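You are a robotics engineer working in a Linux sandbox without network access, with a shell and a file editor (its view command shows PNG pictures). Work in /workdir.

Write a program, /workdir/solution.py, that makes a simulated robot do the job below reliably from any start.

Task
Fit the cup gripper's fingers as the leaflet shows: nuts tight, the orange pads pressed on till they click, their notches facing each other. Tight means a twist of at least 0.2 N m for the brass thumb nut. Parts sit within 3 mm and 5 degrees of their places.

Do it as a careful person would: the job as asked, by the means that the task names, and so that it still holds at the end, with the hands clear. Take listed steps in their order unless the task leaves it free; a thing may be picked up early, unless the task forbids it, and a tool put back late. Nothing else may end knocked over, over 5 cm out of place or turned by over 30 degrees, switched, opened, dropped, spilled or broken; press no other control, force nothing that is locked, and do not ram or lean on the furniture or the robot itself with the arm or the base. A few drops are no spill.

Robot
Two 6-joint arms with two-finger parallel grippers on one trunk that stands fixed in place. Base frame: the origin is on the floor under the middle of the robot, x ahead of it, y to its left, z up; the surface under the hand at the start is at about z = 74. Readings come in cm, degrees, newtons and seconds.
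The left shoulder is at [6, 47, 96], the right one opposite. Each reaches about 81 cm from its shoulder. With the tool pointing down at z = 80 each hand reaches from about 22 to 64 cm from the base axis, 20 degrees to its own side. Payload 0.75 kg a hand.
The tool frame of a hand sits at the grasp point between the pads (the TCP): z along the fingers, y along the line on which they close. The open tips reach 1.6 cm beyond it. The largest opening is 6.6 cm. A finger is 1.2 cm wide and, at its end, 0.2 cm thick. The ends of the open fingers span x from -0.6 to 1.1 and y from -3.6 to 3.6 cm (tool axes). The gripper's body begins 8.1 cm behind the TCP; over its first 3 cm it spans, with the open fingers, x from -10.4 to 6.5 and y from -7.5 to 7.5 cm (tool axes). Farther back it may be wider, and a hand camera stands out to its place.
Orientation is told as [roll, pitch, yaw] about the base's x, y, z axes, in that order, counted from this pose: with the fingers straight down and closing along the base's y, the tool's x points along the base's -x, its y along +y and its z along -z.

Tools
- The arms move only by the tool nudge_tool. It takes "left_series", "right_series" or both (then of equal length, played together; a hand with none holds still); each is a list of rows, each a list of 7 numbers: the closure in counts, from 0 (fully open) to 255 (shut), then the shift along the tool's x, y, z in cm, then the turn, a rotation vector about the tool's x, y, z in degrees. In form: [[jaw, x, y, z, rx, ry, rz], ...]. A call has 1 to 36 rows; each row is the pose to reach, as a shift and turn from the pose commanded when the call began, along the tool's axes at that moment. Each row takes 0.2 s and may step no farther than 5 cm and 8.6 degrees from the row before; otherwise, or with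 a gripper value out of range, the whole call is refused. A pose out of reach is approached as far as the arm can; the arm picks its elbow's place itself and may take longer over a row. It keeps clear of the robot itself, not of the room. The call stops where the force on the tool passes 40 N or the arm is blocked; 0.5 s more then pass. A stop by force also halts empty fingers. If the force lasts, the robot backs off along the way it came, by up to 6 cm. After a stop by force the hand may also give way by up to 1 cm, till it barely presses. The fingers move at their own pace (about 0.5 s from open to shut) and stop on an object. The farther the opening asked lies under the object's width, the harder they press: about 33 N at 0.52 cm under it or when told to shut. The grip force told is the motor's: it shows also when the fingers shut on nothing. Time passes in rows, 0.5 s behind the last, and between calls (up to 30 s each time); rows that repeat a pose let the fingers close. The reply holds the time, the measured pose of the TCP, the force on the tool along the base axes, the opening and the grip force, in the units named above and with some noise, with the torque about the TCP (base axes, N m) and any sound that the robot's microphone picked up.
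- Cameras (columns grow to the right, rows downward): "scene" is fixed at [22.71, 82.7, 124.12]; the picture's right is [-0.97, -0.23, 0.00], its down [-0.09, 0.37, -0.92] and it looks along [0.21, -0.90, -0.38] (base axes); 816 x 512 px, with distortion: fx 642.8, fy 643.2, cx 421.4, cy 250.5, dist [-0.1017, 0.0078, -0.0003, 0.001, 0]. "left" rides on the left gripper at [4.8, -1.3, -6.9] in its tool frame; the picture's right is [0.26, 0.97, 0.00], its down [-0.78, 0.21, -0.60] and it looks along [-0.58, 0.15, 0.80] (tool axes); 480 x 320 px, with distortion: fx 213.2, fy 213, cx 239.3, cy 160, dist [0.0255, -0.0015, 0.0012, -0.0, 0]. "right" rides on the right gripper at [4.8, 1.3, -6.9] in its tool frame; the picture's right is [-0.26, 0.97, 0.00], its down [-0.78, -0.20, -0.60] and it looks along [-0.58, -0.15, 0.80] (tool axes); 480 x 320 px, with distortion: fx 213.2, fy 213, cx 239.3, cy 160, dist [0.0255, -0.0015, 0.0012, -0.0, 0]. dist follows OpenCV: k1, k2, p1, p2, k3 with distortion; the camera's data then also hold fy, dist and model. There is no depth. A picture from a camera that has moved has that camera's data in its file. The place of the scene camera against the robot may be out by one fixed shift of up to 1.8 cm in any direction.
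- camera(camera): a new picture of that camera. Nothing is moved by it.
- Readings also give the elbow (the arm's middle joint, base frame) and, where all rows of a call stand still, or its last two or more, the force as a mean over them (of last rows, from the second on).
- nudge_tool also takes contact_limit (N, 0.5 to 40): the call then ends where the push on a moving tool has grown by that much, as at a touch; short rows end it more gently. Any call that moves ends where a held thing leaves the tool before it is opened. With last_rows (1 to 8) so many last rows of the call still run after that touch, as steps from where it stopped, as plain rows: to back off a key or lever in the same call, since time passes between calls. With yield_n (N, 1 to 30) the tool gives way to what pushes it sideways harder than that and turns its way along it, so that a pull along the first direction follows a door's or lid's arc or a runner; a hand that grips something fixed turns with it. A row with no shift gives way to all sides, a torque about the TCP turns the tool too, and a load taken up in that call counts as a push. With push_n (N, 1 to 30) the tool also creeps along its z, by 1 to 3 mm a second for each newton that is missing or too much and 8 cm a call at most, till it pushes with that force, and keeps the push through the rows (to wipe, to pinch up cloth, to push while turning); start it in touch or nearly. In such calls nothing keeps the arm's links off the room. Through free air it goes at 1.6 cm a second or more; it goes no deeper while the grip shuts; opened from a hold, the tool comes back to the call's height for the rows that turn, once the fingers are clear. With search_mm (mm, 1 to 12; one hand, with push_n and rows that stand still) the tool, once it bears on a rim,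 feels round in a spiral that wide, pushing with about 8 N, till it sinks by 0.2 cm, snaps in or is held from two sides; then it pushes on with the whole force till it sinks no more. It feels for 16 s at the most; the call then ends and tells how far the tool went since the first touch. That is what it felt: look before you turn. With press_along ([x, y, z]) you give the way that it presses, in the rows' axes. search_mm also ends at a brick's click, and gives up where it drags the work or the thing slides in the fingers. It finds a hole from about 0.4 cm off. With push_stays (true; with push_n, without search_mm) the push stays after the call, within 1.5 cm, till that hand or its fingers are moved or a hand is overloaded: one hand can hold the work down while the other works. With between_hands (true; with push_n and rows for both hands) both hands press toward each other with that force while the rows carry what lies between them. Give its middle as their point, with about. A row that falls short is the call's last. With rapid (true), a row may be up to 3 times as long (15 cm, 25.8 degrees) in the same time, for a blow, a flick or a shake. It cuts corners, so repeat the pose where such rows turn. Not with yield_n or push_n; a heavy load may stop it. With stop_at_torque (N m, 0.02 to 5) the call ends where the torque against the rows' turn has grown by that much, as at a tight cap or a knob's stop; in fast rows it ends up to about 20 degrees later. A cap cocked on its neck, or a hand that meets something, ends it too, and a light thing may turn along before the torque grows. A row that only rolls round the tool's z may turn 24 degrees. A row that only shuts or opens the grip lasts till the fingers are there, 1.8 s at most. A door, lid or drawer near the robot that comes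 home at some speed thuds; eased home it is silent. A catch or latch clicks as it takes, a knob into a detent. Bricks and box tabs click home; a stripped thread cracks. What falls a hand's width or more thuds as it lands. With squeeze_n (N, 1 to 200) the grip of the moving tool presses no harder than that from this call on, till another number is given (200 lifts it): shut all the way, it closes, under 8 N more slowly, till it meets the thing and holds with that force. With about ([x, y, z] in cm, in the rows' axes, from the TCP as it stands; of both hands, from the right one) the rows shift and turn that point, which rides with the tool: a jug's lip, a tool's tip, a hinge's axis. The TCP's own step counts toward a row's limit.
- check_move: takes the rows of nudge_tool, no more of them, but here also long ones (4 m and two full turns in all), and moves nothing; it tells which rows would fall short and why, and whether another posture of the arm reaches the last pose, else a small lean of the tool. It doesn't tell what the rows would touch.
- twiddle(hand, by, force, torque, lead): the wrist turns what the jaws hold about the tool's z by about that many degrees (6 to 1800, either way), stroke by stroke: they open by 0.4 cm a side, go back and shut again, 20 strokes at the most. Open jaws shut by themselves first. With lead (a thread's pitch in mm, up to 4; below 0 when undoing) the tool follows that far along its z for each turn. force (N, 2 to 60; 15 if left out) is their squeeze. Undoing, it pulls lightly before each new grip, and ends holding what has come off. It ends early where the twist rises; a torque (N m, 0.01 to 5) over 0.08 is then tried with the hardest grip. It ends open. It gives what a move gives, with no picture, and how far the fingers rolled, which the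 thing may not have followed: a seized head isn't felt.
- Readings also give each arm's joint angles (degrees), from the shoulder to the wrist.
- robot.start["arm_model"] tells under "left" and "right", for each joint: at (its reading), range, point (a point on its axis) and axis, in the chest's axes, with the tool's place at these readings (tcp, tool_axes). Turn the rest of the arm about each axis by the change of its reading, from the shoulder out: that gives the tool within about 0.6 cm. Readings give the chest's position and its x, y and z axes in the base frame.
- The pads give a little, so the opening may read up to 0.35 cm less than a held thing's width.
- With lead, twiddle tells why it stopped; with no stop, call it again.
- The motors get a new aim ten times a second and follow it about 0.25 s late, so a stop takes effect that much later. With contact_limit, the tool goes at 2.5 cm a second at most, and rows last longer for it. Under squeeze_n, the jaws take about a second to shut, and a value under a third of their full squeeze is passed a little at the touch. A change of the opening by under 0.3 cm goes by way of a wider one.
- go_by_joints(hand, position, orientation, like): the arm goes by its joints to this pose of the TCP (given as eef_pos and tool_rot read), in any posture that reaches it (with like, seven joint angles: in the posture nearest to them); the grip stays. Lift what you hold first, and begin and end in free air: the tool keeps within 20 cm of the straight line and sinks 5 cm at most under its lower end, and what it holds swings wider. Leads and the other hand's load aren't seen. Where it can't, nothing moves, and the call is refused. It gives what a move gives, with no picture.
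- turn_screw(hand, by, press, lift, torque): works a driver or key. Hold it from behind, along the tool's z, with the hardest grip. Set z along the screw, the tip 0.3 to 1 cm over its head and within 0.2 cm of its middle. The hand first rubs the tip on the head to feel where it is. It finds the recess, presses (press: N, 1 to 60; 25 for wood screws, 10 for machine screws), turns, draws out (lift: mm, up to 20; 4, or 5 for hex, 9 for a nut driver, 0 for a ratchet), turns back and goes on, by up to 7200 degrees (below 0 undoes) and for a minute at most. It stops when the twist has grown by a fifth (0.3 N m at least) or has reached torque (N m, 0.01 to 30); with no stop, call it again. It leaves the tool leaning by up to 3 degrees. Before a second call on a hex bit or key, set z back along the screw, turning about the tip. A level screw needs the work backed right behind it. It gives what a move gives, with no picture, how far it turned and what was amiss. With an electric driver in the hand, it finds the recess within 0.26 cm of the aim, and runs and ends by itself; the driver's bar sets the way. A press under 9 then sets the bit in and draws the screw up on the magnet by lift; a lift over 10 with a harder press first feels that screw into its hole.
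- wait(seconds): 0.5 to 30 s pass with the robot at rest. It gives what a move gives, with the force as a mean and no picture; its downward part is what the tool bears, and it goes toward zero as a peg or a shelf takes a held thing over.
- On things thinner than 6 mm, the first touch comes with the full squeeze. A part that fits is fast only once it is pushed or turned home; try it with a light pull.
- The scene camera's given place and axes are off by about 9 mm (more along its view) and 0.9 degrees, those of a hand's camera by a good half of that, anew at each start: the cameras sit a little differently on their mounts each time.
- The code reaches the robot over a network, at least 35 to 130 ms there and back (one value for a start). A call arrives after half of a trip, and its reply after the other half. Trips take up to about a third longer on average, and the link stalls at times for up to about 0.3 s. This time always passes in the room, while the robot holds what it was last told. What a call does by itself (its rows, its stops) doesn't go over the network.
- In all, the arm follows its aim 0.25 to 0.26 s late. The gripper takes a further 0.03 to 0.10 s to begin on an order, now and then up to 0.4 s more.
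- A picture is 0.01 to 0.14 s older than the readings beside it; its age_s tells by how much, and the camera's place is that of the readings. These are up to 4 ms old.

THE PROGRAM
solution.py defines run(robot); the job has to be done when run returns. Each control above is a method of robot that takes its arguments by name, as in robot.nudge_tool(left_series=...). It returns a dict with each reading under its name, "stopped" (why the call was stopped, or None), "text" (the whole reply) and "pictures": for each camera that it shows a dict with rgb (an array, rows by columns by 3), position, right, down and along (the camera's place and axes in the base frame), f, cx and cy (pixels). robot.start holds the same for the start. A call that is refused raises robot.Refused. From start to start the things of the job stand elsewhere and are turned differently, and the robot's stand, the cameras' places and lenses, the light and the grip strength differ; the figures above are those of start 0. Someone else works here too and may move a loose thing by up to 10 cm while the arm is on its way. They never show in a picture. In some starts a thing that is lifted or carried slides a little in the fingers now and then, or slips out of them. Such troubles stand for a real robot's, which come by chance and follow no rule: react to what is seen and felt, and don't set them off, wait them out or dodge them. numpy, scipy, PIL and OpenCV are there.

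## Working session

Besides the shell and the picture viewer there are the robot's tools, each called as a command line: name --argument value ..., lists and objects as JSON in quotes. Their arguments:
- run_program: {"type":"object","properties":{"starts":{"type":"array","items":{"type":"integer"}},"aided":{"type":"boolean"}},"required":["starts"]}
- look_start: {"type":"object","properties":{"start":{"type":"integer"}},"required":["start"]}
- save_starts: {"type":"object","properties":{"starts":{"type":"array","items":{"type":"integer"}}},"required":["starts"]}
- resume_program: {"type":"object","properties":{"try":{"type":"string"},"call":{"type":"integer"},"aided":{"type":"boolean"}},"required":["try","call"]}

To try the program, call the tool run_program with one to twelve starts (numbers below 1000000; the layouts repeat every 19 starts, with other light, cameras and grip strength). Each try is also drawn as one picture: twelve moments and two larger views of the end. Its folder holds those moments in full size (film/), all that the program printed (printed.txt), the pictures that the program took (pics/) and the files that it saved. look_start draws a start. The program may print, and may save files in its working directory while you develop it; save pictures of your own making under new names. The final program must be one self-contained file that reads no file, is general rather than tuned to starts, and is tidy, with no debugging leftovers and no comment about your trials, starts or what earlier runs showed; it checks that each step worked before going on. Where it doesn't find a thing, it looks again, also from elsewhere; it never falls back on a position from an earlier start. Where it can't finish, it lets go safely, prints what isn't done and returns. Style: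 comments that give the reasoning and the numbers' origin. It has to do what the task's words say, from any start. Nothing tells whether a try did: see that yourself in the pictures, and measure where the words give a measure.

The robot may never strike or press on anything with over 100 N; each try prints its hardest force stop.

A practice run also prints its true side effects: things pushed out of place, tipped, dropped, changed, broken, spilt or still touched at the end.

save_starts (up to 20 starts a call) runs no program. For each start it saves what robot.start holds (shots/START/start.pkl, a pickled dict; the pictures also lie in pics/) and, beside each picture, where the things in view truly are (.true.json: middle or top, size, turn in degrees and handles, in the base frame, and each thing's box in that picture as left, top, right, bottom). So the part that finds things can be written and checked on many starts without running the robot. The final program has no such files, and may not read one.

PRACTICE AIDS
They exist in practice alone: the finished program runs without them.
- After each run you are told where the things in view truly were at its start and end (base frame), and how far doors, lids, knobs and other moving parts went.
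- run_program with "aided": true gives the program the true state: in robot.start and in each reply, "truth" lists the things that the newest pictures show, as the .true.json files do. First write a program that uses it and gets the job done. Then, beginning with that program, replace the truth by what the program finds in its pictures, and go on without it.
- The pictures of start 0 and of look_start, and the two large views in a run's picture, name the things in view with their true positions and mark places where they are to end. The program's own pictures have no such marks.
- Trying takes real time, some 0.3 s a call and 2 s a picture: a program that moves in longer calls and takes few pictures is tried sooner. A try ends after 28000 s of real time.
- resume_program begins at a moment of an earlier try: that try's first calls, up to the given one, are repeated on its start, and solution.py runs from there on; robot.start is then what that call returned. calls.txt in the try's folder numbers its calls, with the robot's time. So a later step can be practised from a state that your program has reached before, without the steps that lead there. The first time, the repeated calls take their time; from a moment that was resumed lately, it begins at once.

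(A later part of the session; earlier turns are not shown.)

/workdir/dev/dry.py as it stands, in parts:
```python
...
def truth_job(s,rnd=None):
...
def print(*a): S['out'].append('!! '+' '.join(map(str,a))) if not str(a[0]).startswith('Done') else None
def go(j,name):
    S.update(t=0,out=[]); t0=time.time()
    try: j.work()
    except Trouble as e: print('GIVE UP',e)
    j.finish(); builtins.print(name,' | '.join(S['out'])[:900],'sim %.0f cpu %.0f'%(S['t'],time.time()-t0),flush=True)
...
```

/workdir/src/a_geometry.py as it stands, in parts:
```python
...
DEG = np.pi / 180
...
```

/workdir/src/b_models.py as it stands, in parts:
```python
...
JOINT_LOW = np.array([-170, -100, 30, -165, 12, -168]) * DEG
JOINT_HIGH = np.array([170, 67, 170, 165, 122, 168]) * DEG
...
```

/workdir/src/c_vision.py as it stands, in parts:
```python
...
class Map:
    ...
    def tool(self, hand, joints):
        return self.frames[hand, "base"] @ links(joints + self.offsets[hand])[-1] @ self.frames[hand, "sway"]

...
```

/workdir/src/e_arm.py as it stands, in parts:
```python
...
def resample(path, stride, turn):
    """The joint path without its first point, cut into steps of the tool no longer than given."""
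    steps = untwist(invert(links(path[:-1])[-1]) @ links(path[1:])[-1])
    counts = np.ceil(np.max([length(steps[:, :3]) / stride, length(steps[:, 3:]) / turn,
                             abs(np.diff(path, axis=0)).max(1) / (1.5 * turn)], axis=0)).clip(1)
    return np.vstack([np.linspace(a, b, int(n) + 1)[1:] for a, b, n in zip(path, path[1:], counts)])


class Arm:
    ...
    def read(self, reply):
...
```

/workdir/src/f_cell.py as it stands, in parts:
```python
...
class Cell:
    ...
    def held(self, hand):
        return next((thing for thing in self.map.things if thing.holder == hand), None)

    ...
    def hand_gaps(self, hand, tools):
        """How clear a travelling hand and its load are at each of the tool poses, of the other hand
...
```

```bash
cd /workdir && cat src/g_grips.py src/h_job.py
```

```text
# ------------------------------------------------------------------------------- planning grips

# Where each kind can be pinched: the point, the axis along which the jaws close, the width, and
# how much less deep than usual the fingers reach, which lets them take a lying dowel off the table.
PINCHES = {"dowel": [((0, 0, 3.6), Y, 1.2, 0), ((0, 0, 3.6), Y, 1.2, 0.38)],
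           "nut": [((0, 0, 1.1), Y, 2.66, 0)],
           "pad": [((0.3, 0, 1.8), Y, 3.4, 0), ((0.5, 0, 1.5), Z, 3.0, 0)],
           "finger": [((POST_X, 0, 5.3), X, 1.4, 0), ((POST_X, 0, 5.3), Y, 3.2, 0), ((0.8, 0, 0.95), Y, 3.2, 0)]}
AJAR = 1.3  # how much wider than a thing the jaws are opened; the hand may be 0.3 off either way
BACK = 5.0  # from how far back along its own axis the tool comes in

Grips = collections.namedtuple("Grips", "holds widths points costs")
Move = collections.namedtuple("Move", "cost hand thing twin hold width point station")


@functools.lru_cache(None)
def grips(kind):
    """Tool poses in the thing's frame, from all round each pinch and with the camera on either side.
    The fingers must stay clear of the thing but for their tips."""
    found = []
    for point, axis, width, short in PINCHES[kind]:
        frame = shift(*point) @ {X: spin(Z, np.pi / 2), Y: np.eye(4), Z: spin(X, np.pi / 2)}[axis]
        angles, rolls = np.meshgrid(np.arange(0, 360, 7.5) * DEG, (0, np.pi))
        holds = frame @ spin(Y, angles.ravel()) @ spin(Z, rolls.ravel()) @ shift(-TIP_X, 0, -PAD_Z - short)
        clear = np.minimum(clearance(jaws(width + 1), holds, SHAPES[kind], np.eye(4)) - 0.3,
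                           clearance(PALM, holds, SHAPES[kind], np.eye(4)) - 0.8)
        found += [(hold, width, point, 2 * short) for hold in holds[clear > 0]]
    return Grips(*map(np.array, zip(*found)))


def twins(kind, pose):
    """Changes of a thing's frame that come to the same; a round thing's first has its y level."""
    if kind not in ROUND:
        return np.eye(4)[None]
    turns = spin(Z, np.arctan2(pose[2, 1], pose[2, 0]) + np.arange(0, 360, 15) * DEG)
    lies = kind == "dowel" and pose[2, 2] < 0.5  # then either end will do
    return np.vstack([turns, turns @ shift(z=DOWEL_LENGTH) @ spin(Y, np.pi)]) if lies else turns


class Planner:
    """Finds the cheapest way to bring a part to its seat. A cost of about 1 is a comfortable grip.

    Each arm reaches only some of the table and of the seats, and a grip that suits the one place
    may not suit the other. The part is then set down at a station on the table and gripped anew.
    """

    RELAY = 3.0  # the cost of setting a part down and picking it up again, besides the two poses

    def __init__(self, cell):
        self.cell, self.map = cell, cell.map
        self.caprice = 0.0  # random costs, raised after failures so that another grip gets its turn

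    def effort(self, hand, tools):
        """How awkward the tool poses are for an arm and its camera; infinite out of its reach."""
        joints = self.map.joints(hand, tools)
        spare = np.minimum(joints - JOINT_LOW, JOINT_HIGH - joints).min(-1)
        lean = np.arccos(-tools[..., 2, 2].clip(-1, 1))
        view = np.arccos(-(tools @ self.map.frames[hand, "mount"])[..., 2, 2].clip(-1, 1))
        cost = (np.maximum(1 - spare / (20 * DEG), 0) + (lean / (45 * DEG)) ** 2
                + (np.maximum(view - 45 * DEG, 0) / (30 * DEG)) ** 2 + 0.1 * abs(joints[..., 5]))
        return np.where(spare > 0, cost, np.inf)

    def costs(self, hand, thing, tools, widths, rise, wanted=True, lenient=False):
        """The costs of tool poses, given as a row for each grip. The jaws have to close level, the
        hand has to be clear on its way in, and in reach up to rise above. A plan that is already
        under way is judged leniently."""
        costs, give = np.full(tools.shape[:2], np.inf), 0.2 * lenient
        live = (abs(tools[..., 2, 1]) < 0.12 + give) & (tools[..., 2, 2] < give - 0.4) & np.reshape(wanted, (-1, 1))
        costs[live] = np.maximum(self.effort(hand, tools[live]), self.effort(hand, shift(z=rise - 5 * give) @ tools[live]))
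        for width, back in itertools.product(set(widths), (0, BACK + 1)):
            live = np.isfinite(costs) & (widths == width)[:, None]
            if live.any():
                poses = tools[live] @ shift(z=-back)
                tips = self.cell.gaps(jaws(width + AJAR), poses, [thing], TABLE - 0.1)  # they may brush the table
                palm = self.cell.gaps(PALM, poses, [thing])
                clear = (tips > 0.1 - give) & (palm > 0.6 - give) & np.isfinite(self.effort(hand, poses))
                costs[live] += np.where(clear, np.maximum(0.7 - tips, 0) + np.maximum(2 - palm, 0), np.inf)
        return costs

    def at(self, hand, thing, pose, rise):
        """For each grip, the least cost of having a thing at a pose."""
        holds, widths, _, extra = grips(thing.kind)
        tools = pose @ twins(thing.kind, pose)[None] @ holds[:, None]
        return self.costs(hand, thing, tools, widths, rise).min(1) + extra

    def pick_up(self, hand, thing, onward, stations, askew=False):
        """The best first move with a hand, given what each grip costs from there on, and where it leads.
        Closing jaws square a loose part up, so at a price one that is hard to get at is taken askew."""
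        (holds, widths, points, extra), pose = grips(thing.kind), self.map.pose(thing)
        changes, prices = twins(thing.kind, pose)[None].repeat(len(holds), 0), 0
        if askew and thing.kind not in ROUND:
            angles = np.array([0, -12, 12, -24, 24, -34, 34])
            pivots = shift(*place(pose, points).T)[:, None]
            changes, prices = invert(pose) @ pivots @ spin(Z, angles * DEG) @ invert(pivots) @ pose, abs(angles) / 3
        costs = self.costs(hand, thing, pose @ changes @ holds[:, None], widths, 2.5, np.isfinite(onward)) + prices
        live = np.isfinite(costs) & (prices > 0)
        if live.any():
            costs[live] += np.where(self.cell.gaps(thing.shape, pose @ changes[live], [thing], 0) > 0.1, 0, np.inf)
        costs += (onward + extra + self.caprice * self.cell.random.random(len(holds)))[:, None]
        grip, twin = np.unravel_index(costs.argmin(), costs.shape)
        return Move(costs[grip, twin], hand, thing, changes[grip, twin], holds[grip], widths[grip], points[grip], stations[grip])

    def stations(self, thing):
        """Poses for setting a thing down: on four roomy spots between the robot and the body, turned
        all ways. It only gets laid on another face while it isn't upright."""
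        x = self.map.middle(self.cell.body)[0]
        spots, chosen = table_grid(x - 22, x - 9, -22, 22, 1.5), []
        room = np.min([shape.distance(place(invert(pose), spots + UP)) for shape, pose in self.cell.standing([thing])], axis=0)
        merits = np.minimum(room, 9) - 0.15 * abs(spots[:, 1]) - 0.15 * np.maximum(spots[:, 0] - 33, 0)
        for _ in range(4):
            chosen.append(spots[merits.argmax()])
            merits[length(spots - chosen[-1]) < 6] = -np.inf
        faces = rests(thing.kind)[:1 if self.map.pose(thing)[2, 2] > 0.9 or thing.kind == "dowel" else None]
        poses = np.array([shift(*spot) @ spin(Z, turn * DEG) @ face for spot in chosen for face in faces
                          for turn in ([0] if thing.kind in ROUND and abs(face[2, 2]) > 0.9 else range(0, 360, 30))])
        return poses[self.cell.gaps(thing.shape, poses, [thing], 0) > 1.2]

    def direct(self, thing, finish):
        """The best move straight to a seat; finish holds each hand's costs there."""
        return min((self.pick_up(hand, thing, costs, [None] * len(costs)) for hand, costs in finish.items()),
                   key=lambda move: move.cost)

    def roundabout(self, thing, finish):
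        """The first move of the best way by up to three stations, found backwards from the seat."""
        stations = self.stations(thing)
        there = {hand: np.array([self.at(hand, thing, pose, 2.5) for pose in stations]) for hand in HANDS}
        onward = dict(finish)
        leads = {hand: np.full(len(finish[hand]), -1) for hand in HANDS}
        for _ in range(3 if len(stations) else 0):
            values = self.RELAY + np.min([(there[hand] + onward[hand]).min(1) for hand in HANDS], axis=0)
            for hand in HANDS:
                via = there[hand] + values[:, None]
                leads[hand] = np.where(via.min(0) < onward[hand], via.argmin(0), leads[hand])
                onward[hand] = np.minimum(via.min(0), onward[hand])
        return min((self.pick_up(hand, thing, onward[hand], [stations[i] if i >= 0 else None for i in leads[hand]], True)
                    for hand in HANDS), key=lambda move: move.cost)

    def plan(self, things, seats, rise):
        """The next move and the side that it is for. The parts are shared out between the free seats
        so as to need fewest relays, and the harder seat is served first, while there is most room."""
        finishes = {(thing, side): {hand: self.at(hand, thing, seat, rise) for hand in HANDS}
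                    for thing in things for side, seat in seats.items()}
        moves = {pair: self.direct(pair[0], finish) for pair, finish in finishes.items()}
        sides = sorted(seats, key=lambda side: -min(costs.min() for costs in finishes[things[0], side].values()))
        orders = sorted(itertools.permutations(things), key=lambda order: sum(
            min(moves[pair].cost, 3 * self.RELAY) for pair in zip(order, sides)))
        for pair in itertools.product(orders[0], sides):
            move = moves[pair]
            if move.cost > min(costs.min() for costs in finishes[pair].values()) + self.RELAY + 2:
                move = self.roundabout(pair[0], finishes[pair])
            if np.isfinite(move.cost):
                return move, pair[1]
        raise Trouble("no %s can be brought to its place" % things[0].kind)

    def best_pose(self, thing, poses, rise):
        """The number of the pose that is best for a thing as it truly sits in the hand."""
        tools = poses @ invert(self.map.frames[thing])
        width = np.array([self.cell.arms[thing.holder].opening])
        costs = self.costs(thing.holder, thing, tools[None], width, rise, lenient=True)[0]
        if not np.isfinite(costs.min()):
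            raise Trouble("the %s can't be set down as it is held" % thing.kind)
        return costs.argmin()

    def stroke(self, nut, seat):
        """The hand for the longest clockwise turn of a nut, and its tool poses in the seat's frame,
        7.5 degrees apart. It leans as far as it must to reach; leaning makes the whole arm swing."""
        holds, widths, _, _ = grips("nut")
        chosen = (holds[:, 2, 2] < -0.6) & (holds[:, 0, 2] > -0.01)
        tools = spin(Z, -np.arange(0, 360, 7.5) * DEG)[None] @ holds[chosen, None]
        best = (-np.inf,)
        for hand in HANDS:
            costs = self.costs(hand, nut, seat @ tools, widths[chosen], 1.0)
            for row, fine in zip(tools, np.isfinite(costs)):
                for first in np.flatnonzero(fine & ~np.roll(fine, 1)):
                    count = np.roll(fine, -first).argmin()
                    merit = count * 7.5 * DEG - 1.5 * np.arccos(-row[0, 2, 2].clip(-1, 1))
                    if count >= 8 and merit > best[0]:
                        best = merit, hand, np.roll(row, -first, 0)[1:min(count - 1, 42)]
        if len(best) == 1:
            raise Trouble("no hand has room to turn the nut")
        return best[1:]


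# -------------------------------------------------------------------------------------- the job

STEPS = ("dowel", "finger", "nut", "pad")  # the leaflet's order, for both sides each
SIDES = (1, -1)  # along the body's rail

# Heights of a part over its seat: where it can first touch, below which it can't fall off any more,
# and where it stops sliding. The nut slides down the stud's plain end to the start of the thread.
Way = collections.namedtuple("Way", "mouth safe end")
WAYS = {"dowel": Way(1.6, 0.8, 0.0), "finger": Way(3.35, 2.0, 0.0), "nut": Way(2.15, 1.25, 0.85), "pad": Way(1.45, 0.6, 0.0)}
PITCH = 0.125  # of the stud's M8 thread
TWIST = 0.3  # N m: half as much again as the task asks, and half of what makes the fingers slip


class Job:
    def __init__(self, robot):
        self.cell = Cell(robot)
        self.map, self.arms, self.planner = self.cell.map, self.cell.arms, Planner(self.cell)
        self.done = []  # (kind, side)
        self.searches = collections.Counter()

    def fitted(self, kind, side):
        return next((thing for thing in self.cell.things(kind) if thing.side == side), None)

    def seat(self, kind, side):
        """A part's place as the leaflet shows it: the fingers' posts and the pads' notches face inwards."""
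        if kind == "pad":
            return self.map.pose(self.fitted("finger", side)) @ shift(POST_X - SOCKET_X, 0, POST_TOP)
        finger = self.map.pose(self.cell.body) @ spin(Z, side * np.pi / 2) @ shift(HOLE_Y - DOWEL_HOLE_X, 0, JAW_TOP)
        return finger @ {"dowel": shift(DOWEL_HOLE_X, 0, -HOLE_DEPTH), "finger": np.eye(4), "nut": shift(STUD_HOLE_X, 0, FOOT)}[kind]

    def offset(self, thing, pose):
        """How far a thing is beside a pose, how far above it, and how far it is turned from it."""
        way = untwist(invert(pose) @ self.map.pose(thing))
        tilt = np.arccos(min(pose[:3, 2] @ self.map.pose(thing)[:3, 2], 1))
        return length(way[:2]), way[2], tilt if thing.kind in ROUND else length(way[3:])

    # ---- picking up

    def sight(self, hand, thing):
        """Makes sure that a thing is where the map has it, if need be from elsewhere."""
        self.cell.look(hand)
        if not thing.sight and not self.cell.confirm(thing):
            self.cell.forget(thing)
            raise Trouble("the %s is not where it was" % thing.kind)

    def watch(self, hand, thing):
        """Looks again on the way in: someone may have moved the thing, or one beside it."""
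        self.cell.look(hand)
        gone = [other for other in self.map.things if other.kind in STOCK and not other.side and other.sight is False
                and length(self.map.middle(other) - self.map.middle(thing)) < 14]
        if gone:
            self.retreat(hand)
            for other in gone:
                if not self.cell.confirm(other):
                    self.cell.forget(other)
            raise Trouble("something may have been moved")

    def pick(self, move):
        cell, hand, thing, arm = self.cell, move.hand, move.thing, self.arms[move.hand]

        def aim(back):
            return self.map.pose(thing) @ move.twin @ move.hold @ shift(z=-back)

        self.map.target = thing
        cell.go(hand, aim(BACK + 2))
        self.map.loosen(thing, 0.1, 0.02, 0.1 * DEG, 1 * DEG)
        self.sight(hand, thing)
        if np.isinf(self.planner.costs(hand, thing, aim(0)[None, None], np.array([move.width]), 2.5, lenient=True)):
            raise Trouble("the %s has been moved" % thing.kind)
        if length(cell.tool(hand)[:3, 3] - aim(BACK + 2)[:3, 3]) > 2:
            cell.go(hand, aim(BACK + 2))
        arm.set_jaws(move.width + AJAR)
        cell.straight(hand, aim(3))
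        self.watch(hand, thing)
        for _ in range(3):
            cell.straight(hand, aim(0), 0.7)
            self.watch(hand, thing)
            if (abs(place(invert(aim(0)), cell.tool(hand)[None, :3, 3])[0]) < (0.17, 0.25, 0.2)).all():
                break
        arm.set_jaws(0)
        self.map.moved(hand, arm.joints)
        if not -0.45 < arm.opening - move.width < 0.25:  # the pads give by up to 0.35
            raise Trouble("the grip on the %s missed" % thing.kind)
        held = invert(cell.tool(hand)) @ self.map.pose(thing) @ move.twin
        held[1, 3] -= place(held, [move.point])[0, 1]  # the jaws centre it
        self.map.put_in_hand(thing, hand, held, 0.1, 1 * DEG)
        cell.straight(hand, shift(z=2.5) @ cell.tool(hand))
        cell.straight(hand, shift(z=1.0) @ cell.tool(hand) @ shift(z=-2))
        self.check_hold(thing)

    def check_hold(self, thing):
        self.map.loosen_held(thing, 0.04, 0.2 * DEG)
        self.cell.look(thing.holder)
        if thing.sight is False:
            raise Trouble("the %s is not in the fingers as it was" % thing.kind)

    # ---- setting down

    def aim(self, thing, pose, height):
        return shift(z=height) @ pose @ invert(self.map.frames[thing])

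    def retreat(self, hand):
        self.cell.straight(hand, shift(z=1.0) @ self.cell.tool(hand) @ shift(z=-BACK))

    def let_go(self, thing, pose, *looseness):
        hand, arm = thing.holder, self.arms[thing.holder]
        arm.relax()
        arm.set_jaws(arm.opening + AJAR)
        self.map.put(thing, pose, *looseness)
        self.retreat(hand)
        self.sight(hand, thing)

    def set_down(self, thing, stations):
        """Lowers a thing until the table bears it, at the best of the stations."""
        poses = np.vstack([pose @ twins(thing.kind, pose) for pose in stations])
        hand, pose = thing.holder, poses[self.planner.best_pose(thing, poses, 2.5)]
        self.cell.go(hand, self.aim(thing, pose, 2.0) @ shift(z=-3))
        self.check_hold(thing)
        self.cell.straight(hand, self.aim(thing, pose, 0.7))
        self.cell.straight(hand, self.aim(thing, pose, -0.45), 0.25, free=False)
        self.let_go(thing, pose, 0.25, 0.03, 0.3 * DEG, 3 * DEG)

    def slide_home(self, thing, goal, end):
        """Lowers a part by steps. The arm is a spring of about 8 N a centimetre, so falling short
        means a touch; the part is then stirred in ever wider circles until it drops in."""
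        stalls = 0
        while stalls < 3 and (height := self.offset(thing, goal())[1]) > end + 0.25:
            depth = max(height - (0.65 if stalls else 0.8), end - 0.5)
            if stalls:
                share = np.linspace(0, 1, 25)
                radius, angle = 0.25 * stalls * np.sin(np.pi * share), 4 * np.pi * share
                tools = shift(radius * np.cos(angle), radius * np.sin(angle)) @ self.aim(thing, goal(), depth)
            else:
                tools = self.aim(thing, goal(), np.linspace(height, depth, 4)[1:])
            self.cell.trace(thing.holder, tools, free=False)
            stalls = stalls + 1 if self.offset(thing, goal())[1] > height - 0.25 else 0

    def snap_on(self, pad, goal):
        """Presses a pad on, with up to about 25 N, until it clicks. If no click is heard, a light
        pull tells whether it is fast."""
        for depth in (0.6, 1.2, 2.0, 2.8):
            if "snap" in self.arms[pad.holder].sounds:
                return True
            self.cell.trace(pad.holder, self.aim(pad, goal(), np.array([0.4, 0.2, 0]) - depth), free=False)
        if "snap" in self.arms[pad.holder].sounds:
            return True
        self.cell.straight(pad.holder, self.aim(pad, goal(), 0.9), 0.3, free=False)
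        return self.offset(pad, goal())[1] < 0.35

    def insert(self, thing, side):
        """Lines a part up over its seat, with both in the same picture, and puts it on."""
        cell, hand, kind, way = self.cell, thing.holder, thing.kind, WAYS[thing.kind]
        turns = twins(kind, np.eye(4))
        turn = turns[self.planner.best_pose(thing, self.seat(kind, side) @ turns, way.mouth + 1)]

        def goal():
            return self.seat(kind, side) @ turn

        cell.go(hand, self.aim(thing, goal(), way.mouth + 1) @ shift(z=-BACK + 1))
        for _ in range(3):
            self.check_hold(thing)
            for tries, height in enumerate((1.0, 0.6, 0.45, 0.45)):
                cell.straight(hand, self.aim(thing, goal(), way.mouth + height), 0.7)
                self.check_hold(thing)
                if tries and self.offset(thing, goal())[0] < 0.1:
                    break
            self.arms[hand].sounds = ""
            self.slide_home(thing, goal, way.end)
            self.check_hold(thing)
            if self.offset(thing, goal())[1] < way.safe and (kind != "pad" or self.snap_on(thing, goal)):
                break
            cell.straight(hand, shift(z=way.mouth + 1 - self.offset(thing, goal())[1]) @ cell.tool(hand), 0.5)
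        else:
            raise Trouble("the %s doesn't go on" % kind)
        self.let_go(thing, shift(z=way.end) @ goal(), 0.1, 0.25, 1.5 * DEG, 1.5 * DEG)
        beside, above, turned = self.offset(thing, goal())
        if beside > 0.3 or above > way.end + 0.3 or turned > 5 * DEG:  # the task's limits
            raise Trouble("the %s doesn't sit right" % kind)
        thing.side = side

    # ---- tightening

    def tighten(self, nut):
        """Runs a nut down in strokes about the stud, sinking with the thread. It is tight when it is
        seen on the finger's foot and two grips in a row have met the twist."""
        cell = self.cell
        hand, tools = self.planner.stroke(nut, self.seat("nut", nut.side))
        arm, width, sinking = self.arms[hand], grips("nut").widths[0], PITCH * np.arange(len(tools)) * 7.5 / 360
        # The rows are as long as keeps the wrist, 21 cm up the tool, under 1.5 cm a row.
        skip = int(np.clip(1.5 / (21 * length(tools[0, :2, 2]) + 0.1) / (7.5 * DEG), 1, 3))

        def height():
            return self.offset(nut, self.seat("nut", nut.side))[1]

        def stroke():
            return shift(z=np.maximum(height() - sinking, 0)) @ self.seat("nut", nut.side) @ tools

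        self.map.target, turned, stops = None, 0.0, 0
        cell.go(hand, stroke()[0] @ shift(z=-BACK))
        arm.set_jaws(width + AJAR)
        cell.look(hand)
        while stops < 2:
            if turned > 12 * PITCH:  # the thread has seven turns
                raise Trouble("the nut doesn't run down")
            for _ in range(3):
                if length(cell.tool(hand)[:3, 3] - stroke()[0, :3, 3]) > 0.2:
                    cell.straight(hand, stroke()[0], 0.7)
            arm.set_jaws(0)
            if abs(arm.opening - width + 0.1) > 0.35:
                raise Trouble("the grip on the nut missed")
            poses, fast = stroke(), min(skip, 2) if height() > 0.3 else 1
            stopped = cell.trace(hand, poses[fast::fast], turn=(fast + 0.1) * 7.5 * DEG, free=False,
                                 rapid=fast > 1, stop_at_torque=TWIST)
            if not stopped:
                arm.relax()
            reached = length(untwist(invert(poses) @ cell.tool(hand))[:, 3:]).argmin()
            arm.set_jaws(width + AJAR)
            turned += sinking[reached]
            self.map.frames[nut] = shift(z=-min(sinking[reached], height())) @ self.map.frames[nut]
            self.map.loosen(nut, 0.02, 0.1, 0, 0)
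            stops = stops + 1 if stopped else 0
            if stops < 2:
                level = shift(z=max(height(), 0)) @ self.seat("nut", nut.side) @ tools
                cell.trace(hand, level[np.r_[reached:0:-skip, 0]], turn=(skip + 0.1) * 7.5 * DEG, rapid=skip > 1)
                cell.look(hand)
        self.retreat(hand)
        self.sight(hand, nut)
        if height() > 0.25:
            raise Trouble("the nut binds before it is down")

    # ---- the whole

    def restock(self, needed):
        """Looks for all that is missing, since it could be in the way; twice, unless it is needed now."""
        for kind in self.cell.missing():
            if kind == needed or self.searches[kind] < 2:
                self.cell.find(kind)
                self.searches[kind] += kind in self.cell.missing()

    def advance(self, kind):
        """Makes one move towards having both parts of a kind fitted."""
        for side in SIDES:
            if self.fitted(kind, side) and (kind, side) not in self.done:
                if kind == "nut":
                    self.tighten(self.fitted(kind, side))
                return self.done.append((kind, side))
        self.restock(kind)
        loose = [thing for thing in self.cell.things(kind) if not thing.side]
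        if not loose:
            raise Trouble("no %s is to be found" % kind)
        seats = {side: self.seat(kind, side) for side in SIDES if (kind, side) not in self.done}
        move, side = self.planner.plan(loose, seats, WAYS[kind].mouth + 1)
        self.pick(move)
        if move.station is None:
            self.insert(move.thing, side)
        else:
            self.set_down(move.thing, [move.station])

    def free_hands(self):
        """After trouble: whatever is still held goes back on the table, and the hands draw back."""
        for hand, arm in self.arms.items():
            thing = self.cell.held(hand)
            if thing and arm.opening < grips(thing.kind).widths.min() - 0.6:
                self.cell.forget(thing)  # it has slipped out
            elif thing:
                self.cell.straight(hand, shift(z=2.0) @ self.cell.tool(hand) @ shift(z=-2))
                self.set_down(thing, self.planner.stations(thing))
            if self.cell.hand_gaps(hand, self.cell.tool(hand)[None])[0] < 1:
                if arm.closure == 255:
                    arm.relax()
                    arm.set_jaws(arm.opening + AJAR)
                self.retreat(hand)

    def work(self):
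        self.cell.take_stock()
        for kind in STEPS:
            failures = moves = 0
            while any((kind, side) not in self.done for side in SIDES):
                self.planner.caprice, moves = 0.5 * failures, moves + 1
                try:
                    self.free_hands() if failures else None
                    self.advance(kind)
                except Trouble as trouble:
                    failures += 1
                    print("Trying again, since", trouble)
                    if failures > 10:
                        raise
                if moves > 30:
                    raise Trouble("the %ss don't get any nearer to their places" % kind)

    def finish(self):
        for action in (self.free_hands, *[functools.partial(self.cell.park, hand) for hand in HANDS]):
            try:
                action()
            except Trouble as trouble:
                print("While clearing away:", trouble)
        left = ["%s (%s)" % (kind, "left" if side > 0 else "right") for kind in STEPS for side in SIDES
                if (kind, side) not in self.done]
        print("Not done: " + ", ".join(left) if left else "Done: dowels and fingers seated, nuts tight, pads clicked on.")


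def run(robot):
    job = Job(robot)
    try:
        job.work()
    except Trouble as trouble:
        print("Giving up, since", trouble)
    job.finish()
```

```bash
cd /workdir && cat dev/hooks.py dev/dry.py dev/mock.py dev/load.py dev/lib.py dev/mont.py; ls runs; ls shots/13
```

```text
# ======== development hooks (not in the final program)
import pickle, time, traceback, sys, json, warnings
warnings.filterwarnings('ignore','Gimbal')
np.set_printoptions(suppress=True,linewidth=220,precision=2)
LOG=open('log.txt','w'); REC=[]; FITS=[]; T0=time.time(); NOW={'t':0,'n':0,'truth':{}}
def log(*a):
    print('[%d %.0f]'%(NOW['n'],NOW['t']),*a,file=LOG,flush=True)
class Spy:
    def __init__(s,r): s.r=r; s.start=r.start; s.Refused=r.Refused; NOW['truth']=r.start.get('truth')
    def __getattr__(s,name):
        def call(**kw):
            o=getattr(s.r,name)(**kw); NOW['n']+=1; NOW['t']=o.get('time_s',NOW['t'])
            if o.get('truth'): NOW['truth']=o['truth']
            REC.append((name,kw,{k:v for k,v in o.items() if k!='pictures'}))
            if name!='camera':
                h=kw.get('hand') or ('left' if 'left_series' in kw else 'right')
                extra=[l for l in o['text'].split('\n') if not l.startswith(('time_s','left_','right_','chest','left joints','right joints','truth'))]
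                log('  ',name[:5],h[0],len(kw.get(h+'_series',[])),{k:v for k,v in kw.items() if 'series' not in k and k!='hand'} or '',o.get(h+'_eef_pos'),'F',o.get(h+'_ft_force'),'M',o.get(h+'_moment'),'w',o.get(h+'_grip_width'),o.get(h+'_grasp_force'),*extra,*([o['stopped']] if o['stopped'] and not any(o['stopped'] in e for e in extra) else []))
            return o
        return call
def dots(im,uv,col,s):
    for u in uv: cv2.circle(im,(int(round((u[0]+.5)*s*4-2)),int(round((u[1]+.5)*s*4-2))),3,col,-1,cv2.LINE_AA,2)
_fit=Map.fit
def _logfit(self,p,t,*a,**k):
    f=_fit(self,p,t,*a,**k); f.kind=t.kind if t else 'jaws'; FITS.append(f); return f
Map.fit=_logfit
_study=Map.study
def _logstudy(self,camera,*a,**k):
    FITS.clear(); p=_study(self,camera,*a,**k); s=2
    log('  pic',camera,' '.join('%s:%d/%.2f/%.1f/%.1f'%(f.kind[:2],f.count,f.match,f.blur,f.surprise) for f in FITS if f.match and (f.kind!='jaws' or f.match<.8)))
    im=cv2.resize(p.rgb[...,::-1].clip(0,255).astype(np.uint8),None,fx=s,fy=s,interpolation=cv2.INTER_CUBIC)
    for f in FITS:
        if f.match and f.kind!='jaws': dots(im,f.pixels[f.hits],(0,255,0),s); dots(im,f.pixels[~f.hits],(0,0,255),s)
    cv2.imwrite('fit_%03d_%s.jpg'%(NOW['n'],camera),im); return p
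Map.study=_logstudy
def deg(R): return np.degrees(Rotation.from_matrix(R[:3,:3]).as_euler('xyz'))
def show(m):
    for t in m.things: log('   ',t.kind,t.holder or '',place(m.pose(t),[t.shape.middle])[0],deg(m.pose(t)).round(1),'fitted' if t.fitted else '')
def truth(name=None):
    for t in NOW['truth'] or []:
        if name is None or name in t['name']: log('    TRUE',t['name'],t['centre'],t['yaw'],t['tilt'])
def save(cell,tag=''):
    pickle.dump(dict(map=freeze(cell),n=NOW['n']),open('state_%03d%s.pkl'%(NOW['n'],tag),'wb'))
def freeze(c):
    m=c.map; key=lambda k:m.things.index(k) if isinstance(k,Thing) and k in m.things else None if isinstance(k,Thing) else k
    return dict(things=[{k:v for k,v in vars(t).items() if k!='shape'} for t in m.things],frames=[(key(k),m.slots[k],m.frames[k]) for k in m.slots],rest={k:v for k,v in vars(m).items() if k not in('things','frames','slots')},
        arms={h:{k:v for k,v in vars(a).items() if k not in('robot','reply')} for h,a in c.arms.items()},lenses={h:{k:v for k,v in vars(p).items() if k in('size','focal','centre','distortion')} for h,p in c.lenses.items()})
def thaw(cls,robot,path):
    d=pickle.load(open(path,'rb')); NOW['n']=d['n']; d=d['map']; c=cls.__new__(cls); m=c.map=Map.__new__(Map); vars(m).update(d['rest']); m.things=[]; m.frames={}; m.slots={}
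    for t in d['things']: th=Thing(t['kind']); vars(th).update(t); m.things.append(th)
    for k,s,f in d['frames']:
        k=m.things[k] if isinstance(k,int) else Thing('nut') if k is None else k; m.slots[k]=s; m.frames[k]=f
    c.floor=TABLE; c.robot=robot; c.random=np.random.default_rng(0); c.arms={}; c.lenses={}; c.body=c.things('body')[0]
    for h in HANDS:
        a=c.arms[h]=Arm.__new__(Arm); vars(a).update(d['arms'][h]); a.robot=robot; p=c.lenses[h]=Picture.__new__(Picture); vars(p).update(d['lenses'][h])
    return c
def guarded(fn):
    def run(robot):
        try: fn(Spy(robot))
        except BaseException: log(traceback.format_exc()); print(traceback.format_exc()[-300:])
        finally: pickle.dump(REC,open('rec.pkl','wb')); log('real %.0f s cpu %.0f s'%(time.time()-T0,time.process_time()))
    return run
# kinematic dry run with perfect perception: tests planner, ways and reach
exec(open('/workdir/dev/load.py').read())
def truth_job(s,rnd=None):
    r=type('R',(),{'Refused':KeyError})(); r.start=pickle.load(open(f'/workdir/shots/{s}/start.pkl','rb')); j=Job(r); c=j.cell
    for k,M in truth_things(truth_of(s)):
        if k=='leaflet' and abs(M[1,3])>40: continue
        c.map.put(c.body if k=='body' else Thing(k),M,.1,0,0,0)
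    if not c.things('leaflet'): c2=thaw(Cell,None,sorted(glob.glob(glob.glob(f'/workdir/runs/0[01][09]_start{s}')[0]+'/state_*.pkl'))[0]); c.map.put(Thing('leaflet'),c2.map.pose(c2.things('leaflet')[0]),.1,0,0,0)
    if rnd is not None:
        for h in HANDS: c.map.offsets[h]=rnd.normal(0,1,6)*np.array([.7,.5,.5,2.5,2,2.5])*DEG
    for h in HANDS: c.map.moved(h,c.arms[h].joints)
    return j
S=dict(t=0,w=0,out=[],turn=0)
def follow(self,path,stride=3.0,turn=7*DEG,free=True,**o):
    n=len(resample(np.vstack([self.joints,path]),stride,turn)); S['t']+=.9+.2*n; self.stopped=None; self.joints=np.array(path)[-1]
    if 'stop_at_torque' in o:
        S['turn']+=len(path)*turn
        if S['turn']>7*2*np.pi: self.stopped='torque grew'
    self.sounds='snap'
Arm.follow=follow; Arm.relax=lambda s:None
def set_jaws(self,o): self.closure=round(255*(1-min(o/6.6,1))); self.opening=o or S['w']-.1; S['t']+=1.3
Arm.set_jaws=set_jaws
def look(self,cam):
    for t in self.map.things: t.sight=True
Cell.look=look; Cell.take_stock=lambda s:None
lean=lambda T:np.degrees(np.arccos(-T[2,2].clip(-1,1)))
_pick=Job.pick
def pick(self,m):
    S['w']=m.width; T=self.map.pose(m.thing)@m.twin@m.hold; sk=0 if m.thing.kind in ROUND else length(untwist(m.twin)[3:])/DEG
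    S['out'].append('%s:%s %.1f %.0f%s%s%s'%(m.thing.kind[0],m.hand[0],m.cost,lean(T),'v' if T[2,0]>.05 else '',' SKEW%.0f'%sk if sk>1 else '','>' if m.station is not None else '')); _pick(self,m)
Job.pick=pick
_st=Planner.stroke
def st(self,n,s):
    h,T=_st(self,n,s); S['turn']=0; S['w']=2.66; S['out'].append('[%s %.0f %d]'%(h[0],lean(T[0]),(len(T)-1)*7.5)); return h,T
Planner.stroke=st
import builtins
def print(*a): S['out'].append('!! '+' '.join(map(str,a))) if not str(a[0]).startswith('Done') else None
def go(j,name):
    S.update(t=0,out=[]); t0=time.time()
    try: j.work()
    except Trouble as e: print('GIVE UP',e)
    j.finish(); builtins.print(name,' | '.join(S['out'])[:900],'sim %.0f cpu %.0f'%(S['t'],time.time()-t0),flush=True)
if __name__=='__main__':
    for s in map(int,sys.argv[1:]): go(truth_job(s%19,np.random.default_rng(s) if s>18 else None),s)
# kinematic stand-in with stale pictures: only catches crashes
import sys,pickle,os,numpy as np
s=sys.argv[1]; st=pickle.load(open(f'/workdir/shots/{s}/start.pkl','rb')); os.makedirs('/tmp/mock',exist_ok=True); os.chdir('/tmp/mock')
exec(compile(open('/workdir/solution.py').read(),'solution.py','exec'))
class R:
    start=st
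    class Refused(Exception): pass
    def __init__(s):
        s.o={k:v for k,v in st.items() if k!='pictures'}; s.C={h:tool_reading(st,h) for h in HANDS}; s.m={h:invert(s.C[h])@Picture(h,st['pictures'][h]).read for h in HANDS}
    def nudge_tool(s,**kw):
        for h in HANDS:
            if h+'_series' in kw:
                r=np.array(kw[h+'_series']); assert len(r)<=36; d=np.diff(np.vstack([np.zeros(7),r]),axis=0); assert length(d[:,1:4]).max()<5
                s.C[h]=s.C[h]@twist(r[-1,1:]*[1,1,1,DEG,DEG,DEG]); q=joints_for(invert(shift(6,47 if h=='left' else -47,96))@s.C[h])
                s.o[h+'_eef_pos']=s.C[h][:3,3].tolist(); s.o[h+'_joint angles']=np.insert(q/DEG*(1 if h=='right' else np.array([-1,1,1,-1,1,-1])),2,0).tolist(); s.o['time_s']+=.5+.2*len(r); s.o[h+'_grip_width']=6.6*(1-r[-1,0]/255)
        return dict(s.o)
    def camera(s,camera):
        p=dict(st['pictures'][camera])
        if camera!='scene': M=s.C[camera]@s.m[camera]; p.update(position=M[:3,3],right=M[:3,0],down=M[:3,1],along=M[:3,2],rgb=p['rgb']*0+100)
        return dict(pictures={camera:p})
run(R())
exec(open('/workdir/dev/lib.py').read())
_h=open('/workdir/dev/hooks.py').read(); NOW={}
exec(_h[_h.index('def thaw'):_h.index('def guarded')])
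def truth_of(s):
    out=[]
    for f in glob.glob(f'/workdir/shots/{s%19}/pics/*.true.json'):
        d=json.load(open(f)); d=d['things'] if isinstance(d,dict) else d
        for t in d:
            if not any(t['name']==o['name'] and t['centre']==o['centre'] for o in out): out.append(t)
    return out
def survey_of(s):
    d=glob.glob(f'/workdir/runs/0[01][09]_start{s}')[0]; c=thaw(Cell,None,sorted(glob.glob(d+'/state_*.pkl'))[0]); pics=[]
    for v in pickle.load(open(d+'/pics.pkl','rb')):
        p=Picture.__new__(Picture); vars(p).update(v); p.rgb=np.float32(p.rgb)
        p.develop()
        p.robot_parts=[] if p.camera=='scene' else [(jaws(6.6),invert(c.map.frames[p.camera,'mount']))]; p.pose=c.map.camera(p); pics.append(p)
    return c,pics
import glob,pickle,sys,time,json,os
import numpy as np
np.set_printoptions(suppress=True,linewidth=220,precision=2)
for _f in sorted(glob.glob('/workdir/src/*.py')): exec(compile(open(_f).read(),_f,'exec'))
KIND={'steel dowel':'dowel','gripper finger':'finger','brass thumb nut':'nut','finger pad':'pad','dowel block':'block','leaflet':'leaflet'}
HALF=dict(dowel=2.2,finger=4,nut=.8,pad=1.5,block=1.1)
def truth_things(tr):
    out=[]
    for t in tr:
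        k=KIND.get(t['name'])
        if k=='leaflet': out.append((k,shift(*t['centre'][:2],74)@spin(Z,(t['yaw']+90)*DEG)@shift(-9.5)))
        elif k:
            M=shift(*t['centre'])@spin(Z,(t['yaw']+90*(k=='block'))*DEG)@spin(X,np.pi/2*(t['tilt']>45))@shift(z=-HALF[k]); out.append((k,M))
            if k=='block': out.append(('body',shift(*(np.array(t['centre'])+[3.5,-21.5,-1.1]))))
    return out
def dots(im,uv,col,s):
    for u in uv: cv2.circle(im,(int(round((u[0]+.5)*s*4-2)),int(round((u[1]+.5)*s*4-2))),3,col,-1,cv2.LINE_AA,2)
def drawfits(pic,fits,s=2,title=''):
    im=cv2.resize(pic.rgb[...,::-1].clip(0,255).astype(np.uint8),None,fx=s,fy=s,interpolation=cv2.INTER_CUBIC)
    for sh,M in pic.robot_parts:
        uv=pic.project(place(M,sh.wire)); dots(im,uv[pic.contains(uv)],(255,128,0),s)
    for f in fits:
        if f.count>=8 and hasattr(f,'hits') and len(f.hits)==len(f.pixels):
            dots(im,f.pixels[f.hits],(0,255,0),s); dots(im,f.pixels[~f.hits],(0,0,255),s)
            cv2.putText(im,'%.2f/%.1f'%(f.match,f.surprise),tuple(int(v*s) for v in f.pixels[f.pixels[:,1].argmin()]),0,.4,(0,255,255))
    cv2.putText(im,title,(3,14),0,.5,(255,255,255)); return im
def sheet(ims,cols,out='/tmp/p.png'):
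    H,W=max(i.shape[0] for i in ims),max(i.shape[1] for i in ims); ims=[np.pad(i,((0,H-i.shape[0]),(0,W-i.shape[1]),(0,0))) for i in ims]
    ims=list(ims)+[ims[0]*0]*(-len(ims)%cols); cv2.imwrite(out,np.vstack([np.hstack(ims[i:i+cols]) for i in range(0,len(ims),cols)]))
FITS=[]
_fit=Map.fit
def _logfit(self,p,t):
    f=_fit(self,p,t); f.kind=t.kind if t else 'jaws'; FITS.append(f); return f
Map.fit=_logfit
import sys
from PIL import Image, ImageDraw
def mont(files,out,cols=4,scale=1.0,crop=None):
    ims=[Image.open(f).convert('RGB') for f in files]
    if crop: ims=[i.crop(crop) for i in ims]
    w=int(max(i.width for i in ims)*scale); h=int(max(i.height for i in ims)*scale)
    W=Image.new('RGB',(w*cols,h*((len(ims)+cols-1)//cols)))
    for k,(i,f) in enumerate(zip(ims,files)):
        i=i.resize((int(i.width*scale),int(i.height*scale)),Image.BICUBIC)
        ImageDraw.Draw(i).text((3,3),f.split('/')[-1],fill=(255,255,0))
        W.paste(i,((k%cols)*w,(k//cols)*h))
    W.save(out)
if __name__=='__main__':
    out,cols,scale=sys.argv[1],int(sys.argv[2]),float(sys.argv[3])
    a=sys.argv[4:]; crop=None
    if ',' in a[0]: crop=tuple(map(int,a[0].split(','))); a=a[1:]
    mont(a,out,cols,scale,crop)
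002_start16
003_start16
004_start2
005_start1
005_start8
006_start6
006_start7
006_start8
007_start27
007_start6
007_start8
008_start0
008_start2
008_start7
009_start0
009_start1
009_start2
009_start3
009_start4
009_start5
009_start6
009_start7
009_start8
009_start9
010_start10
010_start11
010_start12
010_start13
010_start14
010_start15
010_start16
010_start17
010_start18
011_start13
011_start6
012_start13
012_start17
013_start13
014_start13
015_start13
016_start13
pics
start.pkl
```

View /workdir/start0/pics/000_scene.png

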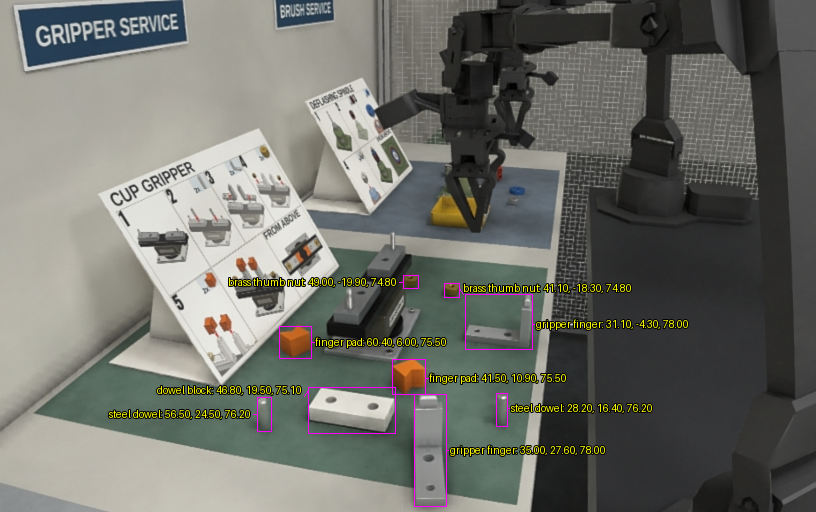

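```bash
cd /workdir && cat > dev/t_way.py <<'EOF'
exec(open('/workdir/dev/dry.py').read().split("if __name__")[0])
_way=Cell.way
def way(self,hand,goal):
    p=_way(self,hand,goal)
    if p is None:
        start=self.arms[hand].joints
        T=self.map.tool(hand,np.array([start,goal]))
        builtins.print('NOWAY',hand,self.held(hand) and self.held(hand).kind,start/DEG,goal/DEG,T[0,:3,3],T[1,:3,3],self.hand_gaps(hand,T))
        for lifts in ((0,0),(12,12),(30,30)):
            vias = [ends + lift * DEG * np.array([0, -1, 0, 0, 0.5, 0]) for ends, lift in zip((start, goal), lifts)]
            path = np.array([start, *[via.clip(JOINT_LOW, JOINT_HIGH) for via, lift in zip(vias, lifts) if lift], goal])
            tools = self.map.tool(hand, np.vstack([start, resample(path, 2.0, 8 * DEG)]))
            builtins.print('  ',lifts,self.hand_gaps(hand, tools).round(1))
        raise SystemExit
    return p
Cell.way=way
for s in map(int,sys.argv[1:]):
    try: go(truth_job(s%19,np.random.default_rng(s) if s>18 else None),s)
    except SystemExit: pass
EOF
export OMP_NUM_THREADS=1 OPENBLAS_NUM_THREADS=1; (python3 dev/t_way.py 13 7 2 > /tmp/w1.txt 2>&1 &); python3 dev/t_way.py 6 1 5 > /tmp/w2.txt 2>&1; sleep 20; cat /tmp/w1.txt /tmp/w2.txt
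```

```text
NOWAY left finger [-58.48  30.76  88.8   25.97  60.03  84.46] [ -42.14   37.58   51.59  -17.01   75.91 -130.15] [37.32 10.42 85.46] [45.3   3.78 98.11] [2.61 4.  ]
   (0, 0) [ 2.6  1.9  1.4  1.   0.6  0.  -0.1 -0.5 -0.6 -0.6 -0.6 -0.4  0.   0.5  1.1  1.9  2.7  3.6  4. ]
   (12, 12) [2.6 2.5 2.5 3.  3.7 4.  3.4 3.9 4.  4.  4.  4.  4.  4.  4.  4.  4.  4.  4.  4.  4.  4.  4.  4.  4.  4.  4.  4.  4.  4. ]
   (30, 30) [2.6 2.5 2.5 2.9 3.5 4.  4.  4.  4.  4.  4.  4.  4.  4.  4.  4.  4.  4.  4.  4.  4.  4.  4.  4.  4.  4.  4.  4.  4.  4.  4.  4.  4.  4.  4.  4.  4.  4.  4.  4.  4.  4.  4.  4.  4.  4.  4. ]
NOWAY left dowel [-39.94  33.5   87.19  15.61  40.1  -37.22] [-38.79  38.12  59.84   3.88  59.83 -10.09] [49.74 14.9  83.98] [53.87 10.02 93.33] [1.64 3.31]
   (0, 0) [1.6 1.2 0.3 0.5 1.4 2.6 3.3]
   (12, 12) [1.6 1.9 1.8 2.3 2.7 3.8 3.9 4.  4.  4.  4.  4.  4.  4.  4.  4.  4.  3.3 3.3]
   (30, 30) [1.6 1.9 1.8 2.6 3.6 3.9 4.  4.  4.  4.  4.  4.  4.  4.  4.  4.  4.  4.  4.  4.  4.  4.  4.  4.  4.  4.  4.  4.  4.  4.  4.  4.  4.  3.3 3.3]
NOWAY left dowel [-64.37  32.12  99.12  41.67  39.81 -88.93] [-64.17  25.65 104.75  88.8   40.96  61.53] [34.78  6.7  81.17] [40.66  5.44 91.04] [2.92 3.05]
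   (0, 0) [2.9 2.5 2.2 1.9 1.6 1.4 1.4 1.5 1.6 1.5 1.6 1.6 1.7 1.7 1.7 1.8 1.9 2.  1.9 1.8 1.8 2.2 3.1]
   (12, 12) [2.9 2.7 2.5 2.8 3.5 4.  4.  4.  4.  4.  4.  4.  4.  4.  4.  4.  4.  4.  4.  4.  4.  4.  4.  4.  4.  4.  4.  4.  4.  4.  4.  4.  4.  3.7 3.9 3.1]
   (30, 30) [2.9 2.6 2.9 3.  3.7 4.  4.  4.  4.  4.  4.  4.  4.  4.  4.  4.  4.  4.  4.  4.  4.  4.  4.  4.  4.  4.  4.  4.  4.  4.  4.  4.  4.  4.  4.  4.  4.  4.  4.  4.  4.  4.  4.  4.  4.  4.  4.  4.  4.  3.7 3.9 3.1]
NOWAY left nut [-16.66  47.46  73.12 -44.46  56.37 -82.14] [-19.63  37.96  65.57 -38.4   67.39 -97.26] [55.8  19.96 80.8 ] [55.3  17.27 93.14] [1.61 4.  ]
   (0, 0) [1.6 1.1 0.7 0.8 1.1 1.4 2.4 4. ]
   (12, 12) [1.6 1.4 1.3 1.5 1.9 2.6 3.5 4.  4.  4.  4.  4.  4.  4.  4.  4.  4.  4.  4.  4. ]
   (30, 30) [1.6 1.4 1.3 1.5 1.9 2.6 3.5 4.  4.  4.  4.  4.  4.  4.  4.  4.  4.  4.  4.  4.  4.  4.  4.  4.  4.  4.  4.  4.  4.  4.  4.  4.  4.  4.  4.  4.  4. ]
NOWAY right dowel [ 43.41  35.94  86.18  30.68  37.68 120.2 ] [ 49.06  43.98  52.48  15.11  57.03 148.8 ] [42.16 -4.23 83.55] [44.59  4.14 92.79] [2.28 1.93]
   (0, 0) [ 2.3  1.2 -0.2 -0.6  0.1  0.5  1.2  1.9]
   (12, 12) [2.3 2.3 2.2 2.4 2.8 4.  4.  4.  4.  4.  4.  4.  4.  4.  4.  4.  4.  4.  4.  2.9 1.9]
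   (30, 30) [2.3 2.3 2.2 2.6 3.2 4.  4.  4.  4.  4.  4.  4.  4.  4.  4.  4.  4.  4.  4.  4.  4.  4.  4.  4.  4.  4.  4.  4.  4.  4.  4.  4.  4.  4.  4.  3.1 1.9]
NOWAY right finger [ 15.79  54.2   50.13   7.48  73.62 -75.19] [ 25.44  42.28  47.94   6.78  86.56 -64.78] [ 60.78 -28.9   81.46] [ 55.3  -20.94  94.25] [1.2 4. ]
   (0, 0) [1.2 0.8 0.3 0.7 0.9 0.7 0.8 2.2 3.6 4. ]
   (12, 12) [1.2 1.3 1.4 2.4 3.3 3.5 3.8 4.  4.  4.  4.  4.  4.  4.  4.  4.  4.  4.  4.  4.  4. ]
   (30, 30) [1.2 1.3 1.4 2.4 3.3 3.5 3.8 4.  4.  4.  4.  4.  4.  4.  4.  4.  4.  4.  4.  4.  4.  4.  4.  4.  4.  4.  4.  4.  4.  4.  4.  4.  4.  4.  4.  4.  4.  4.  4. ]
```

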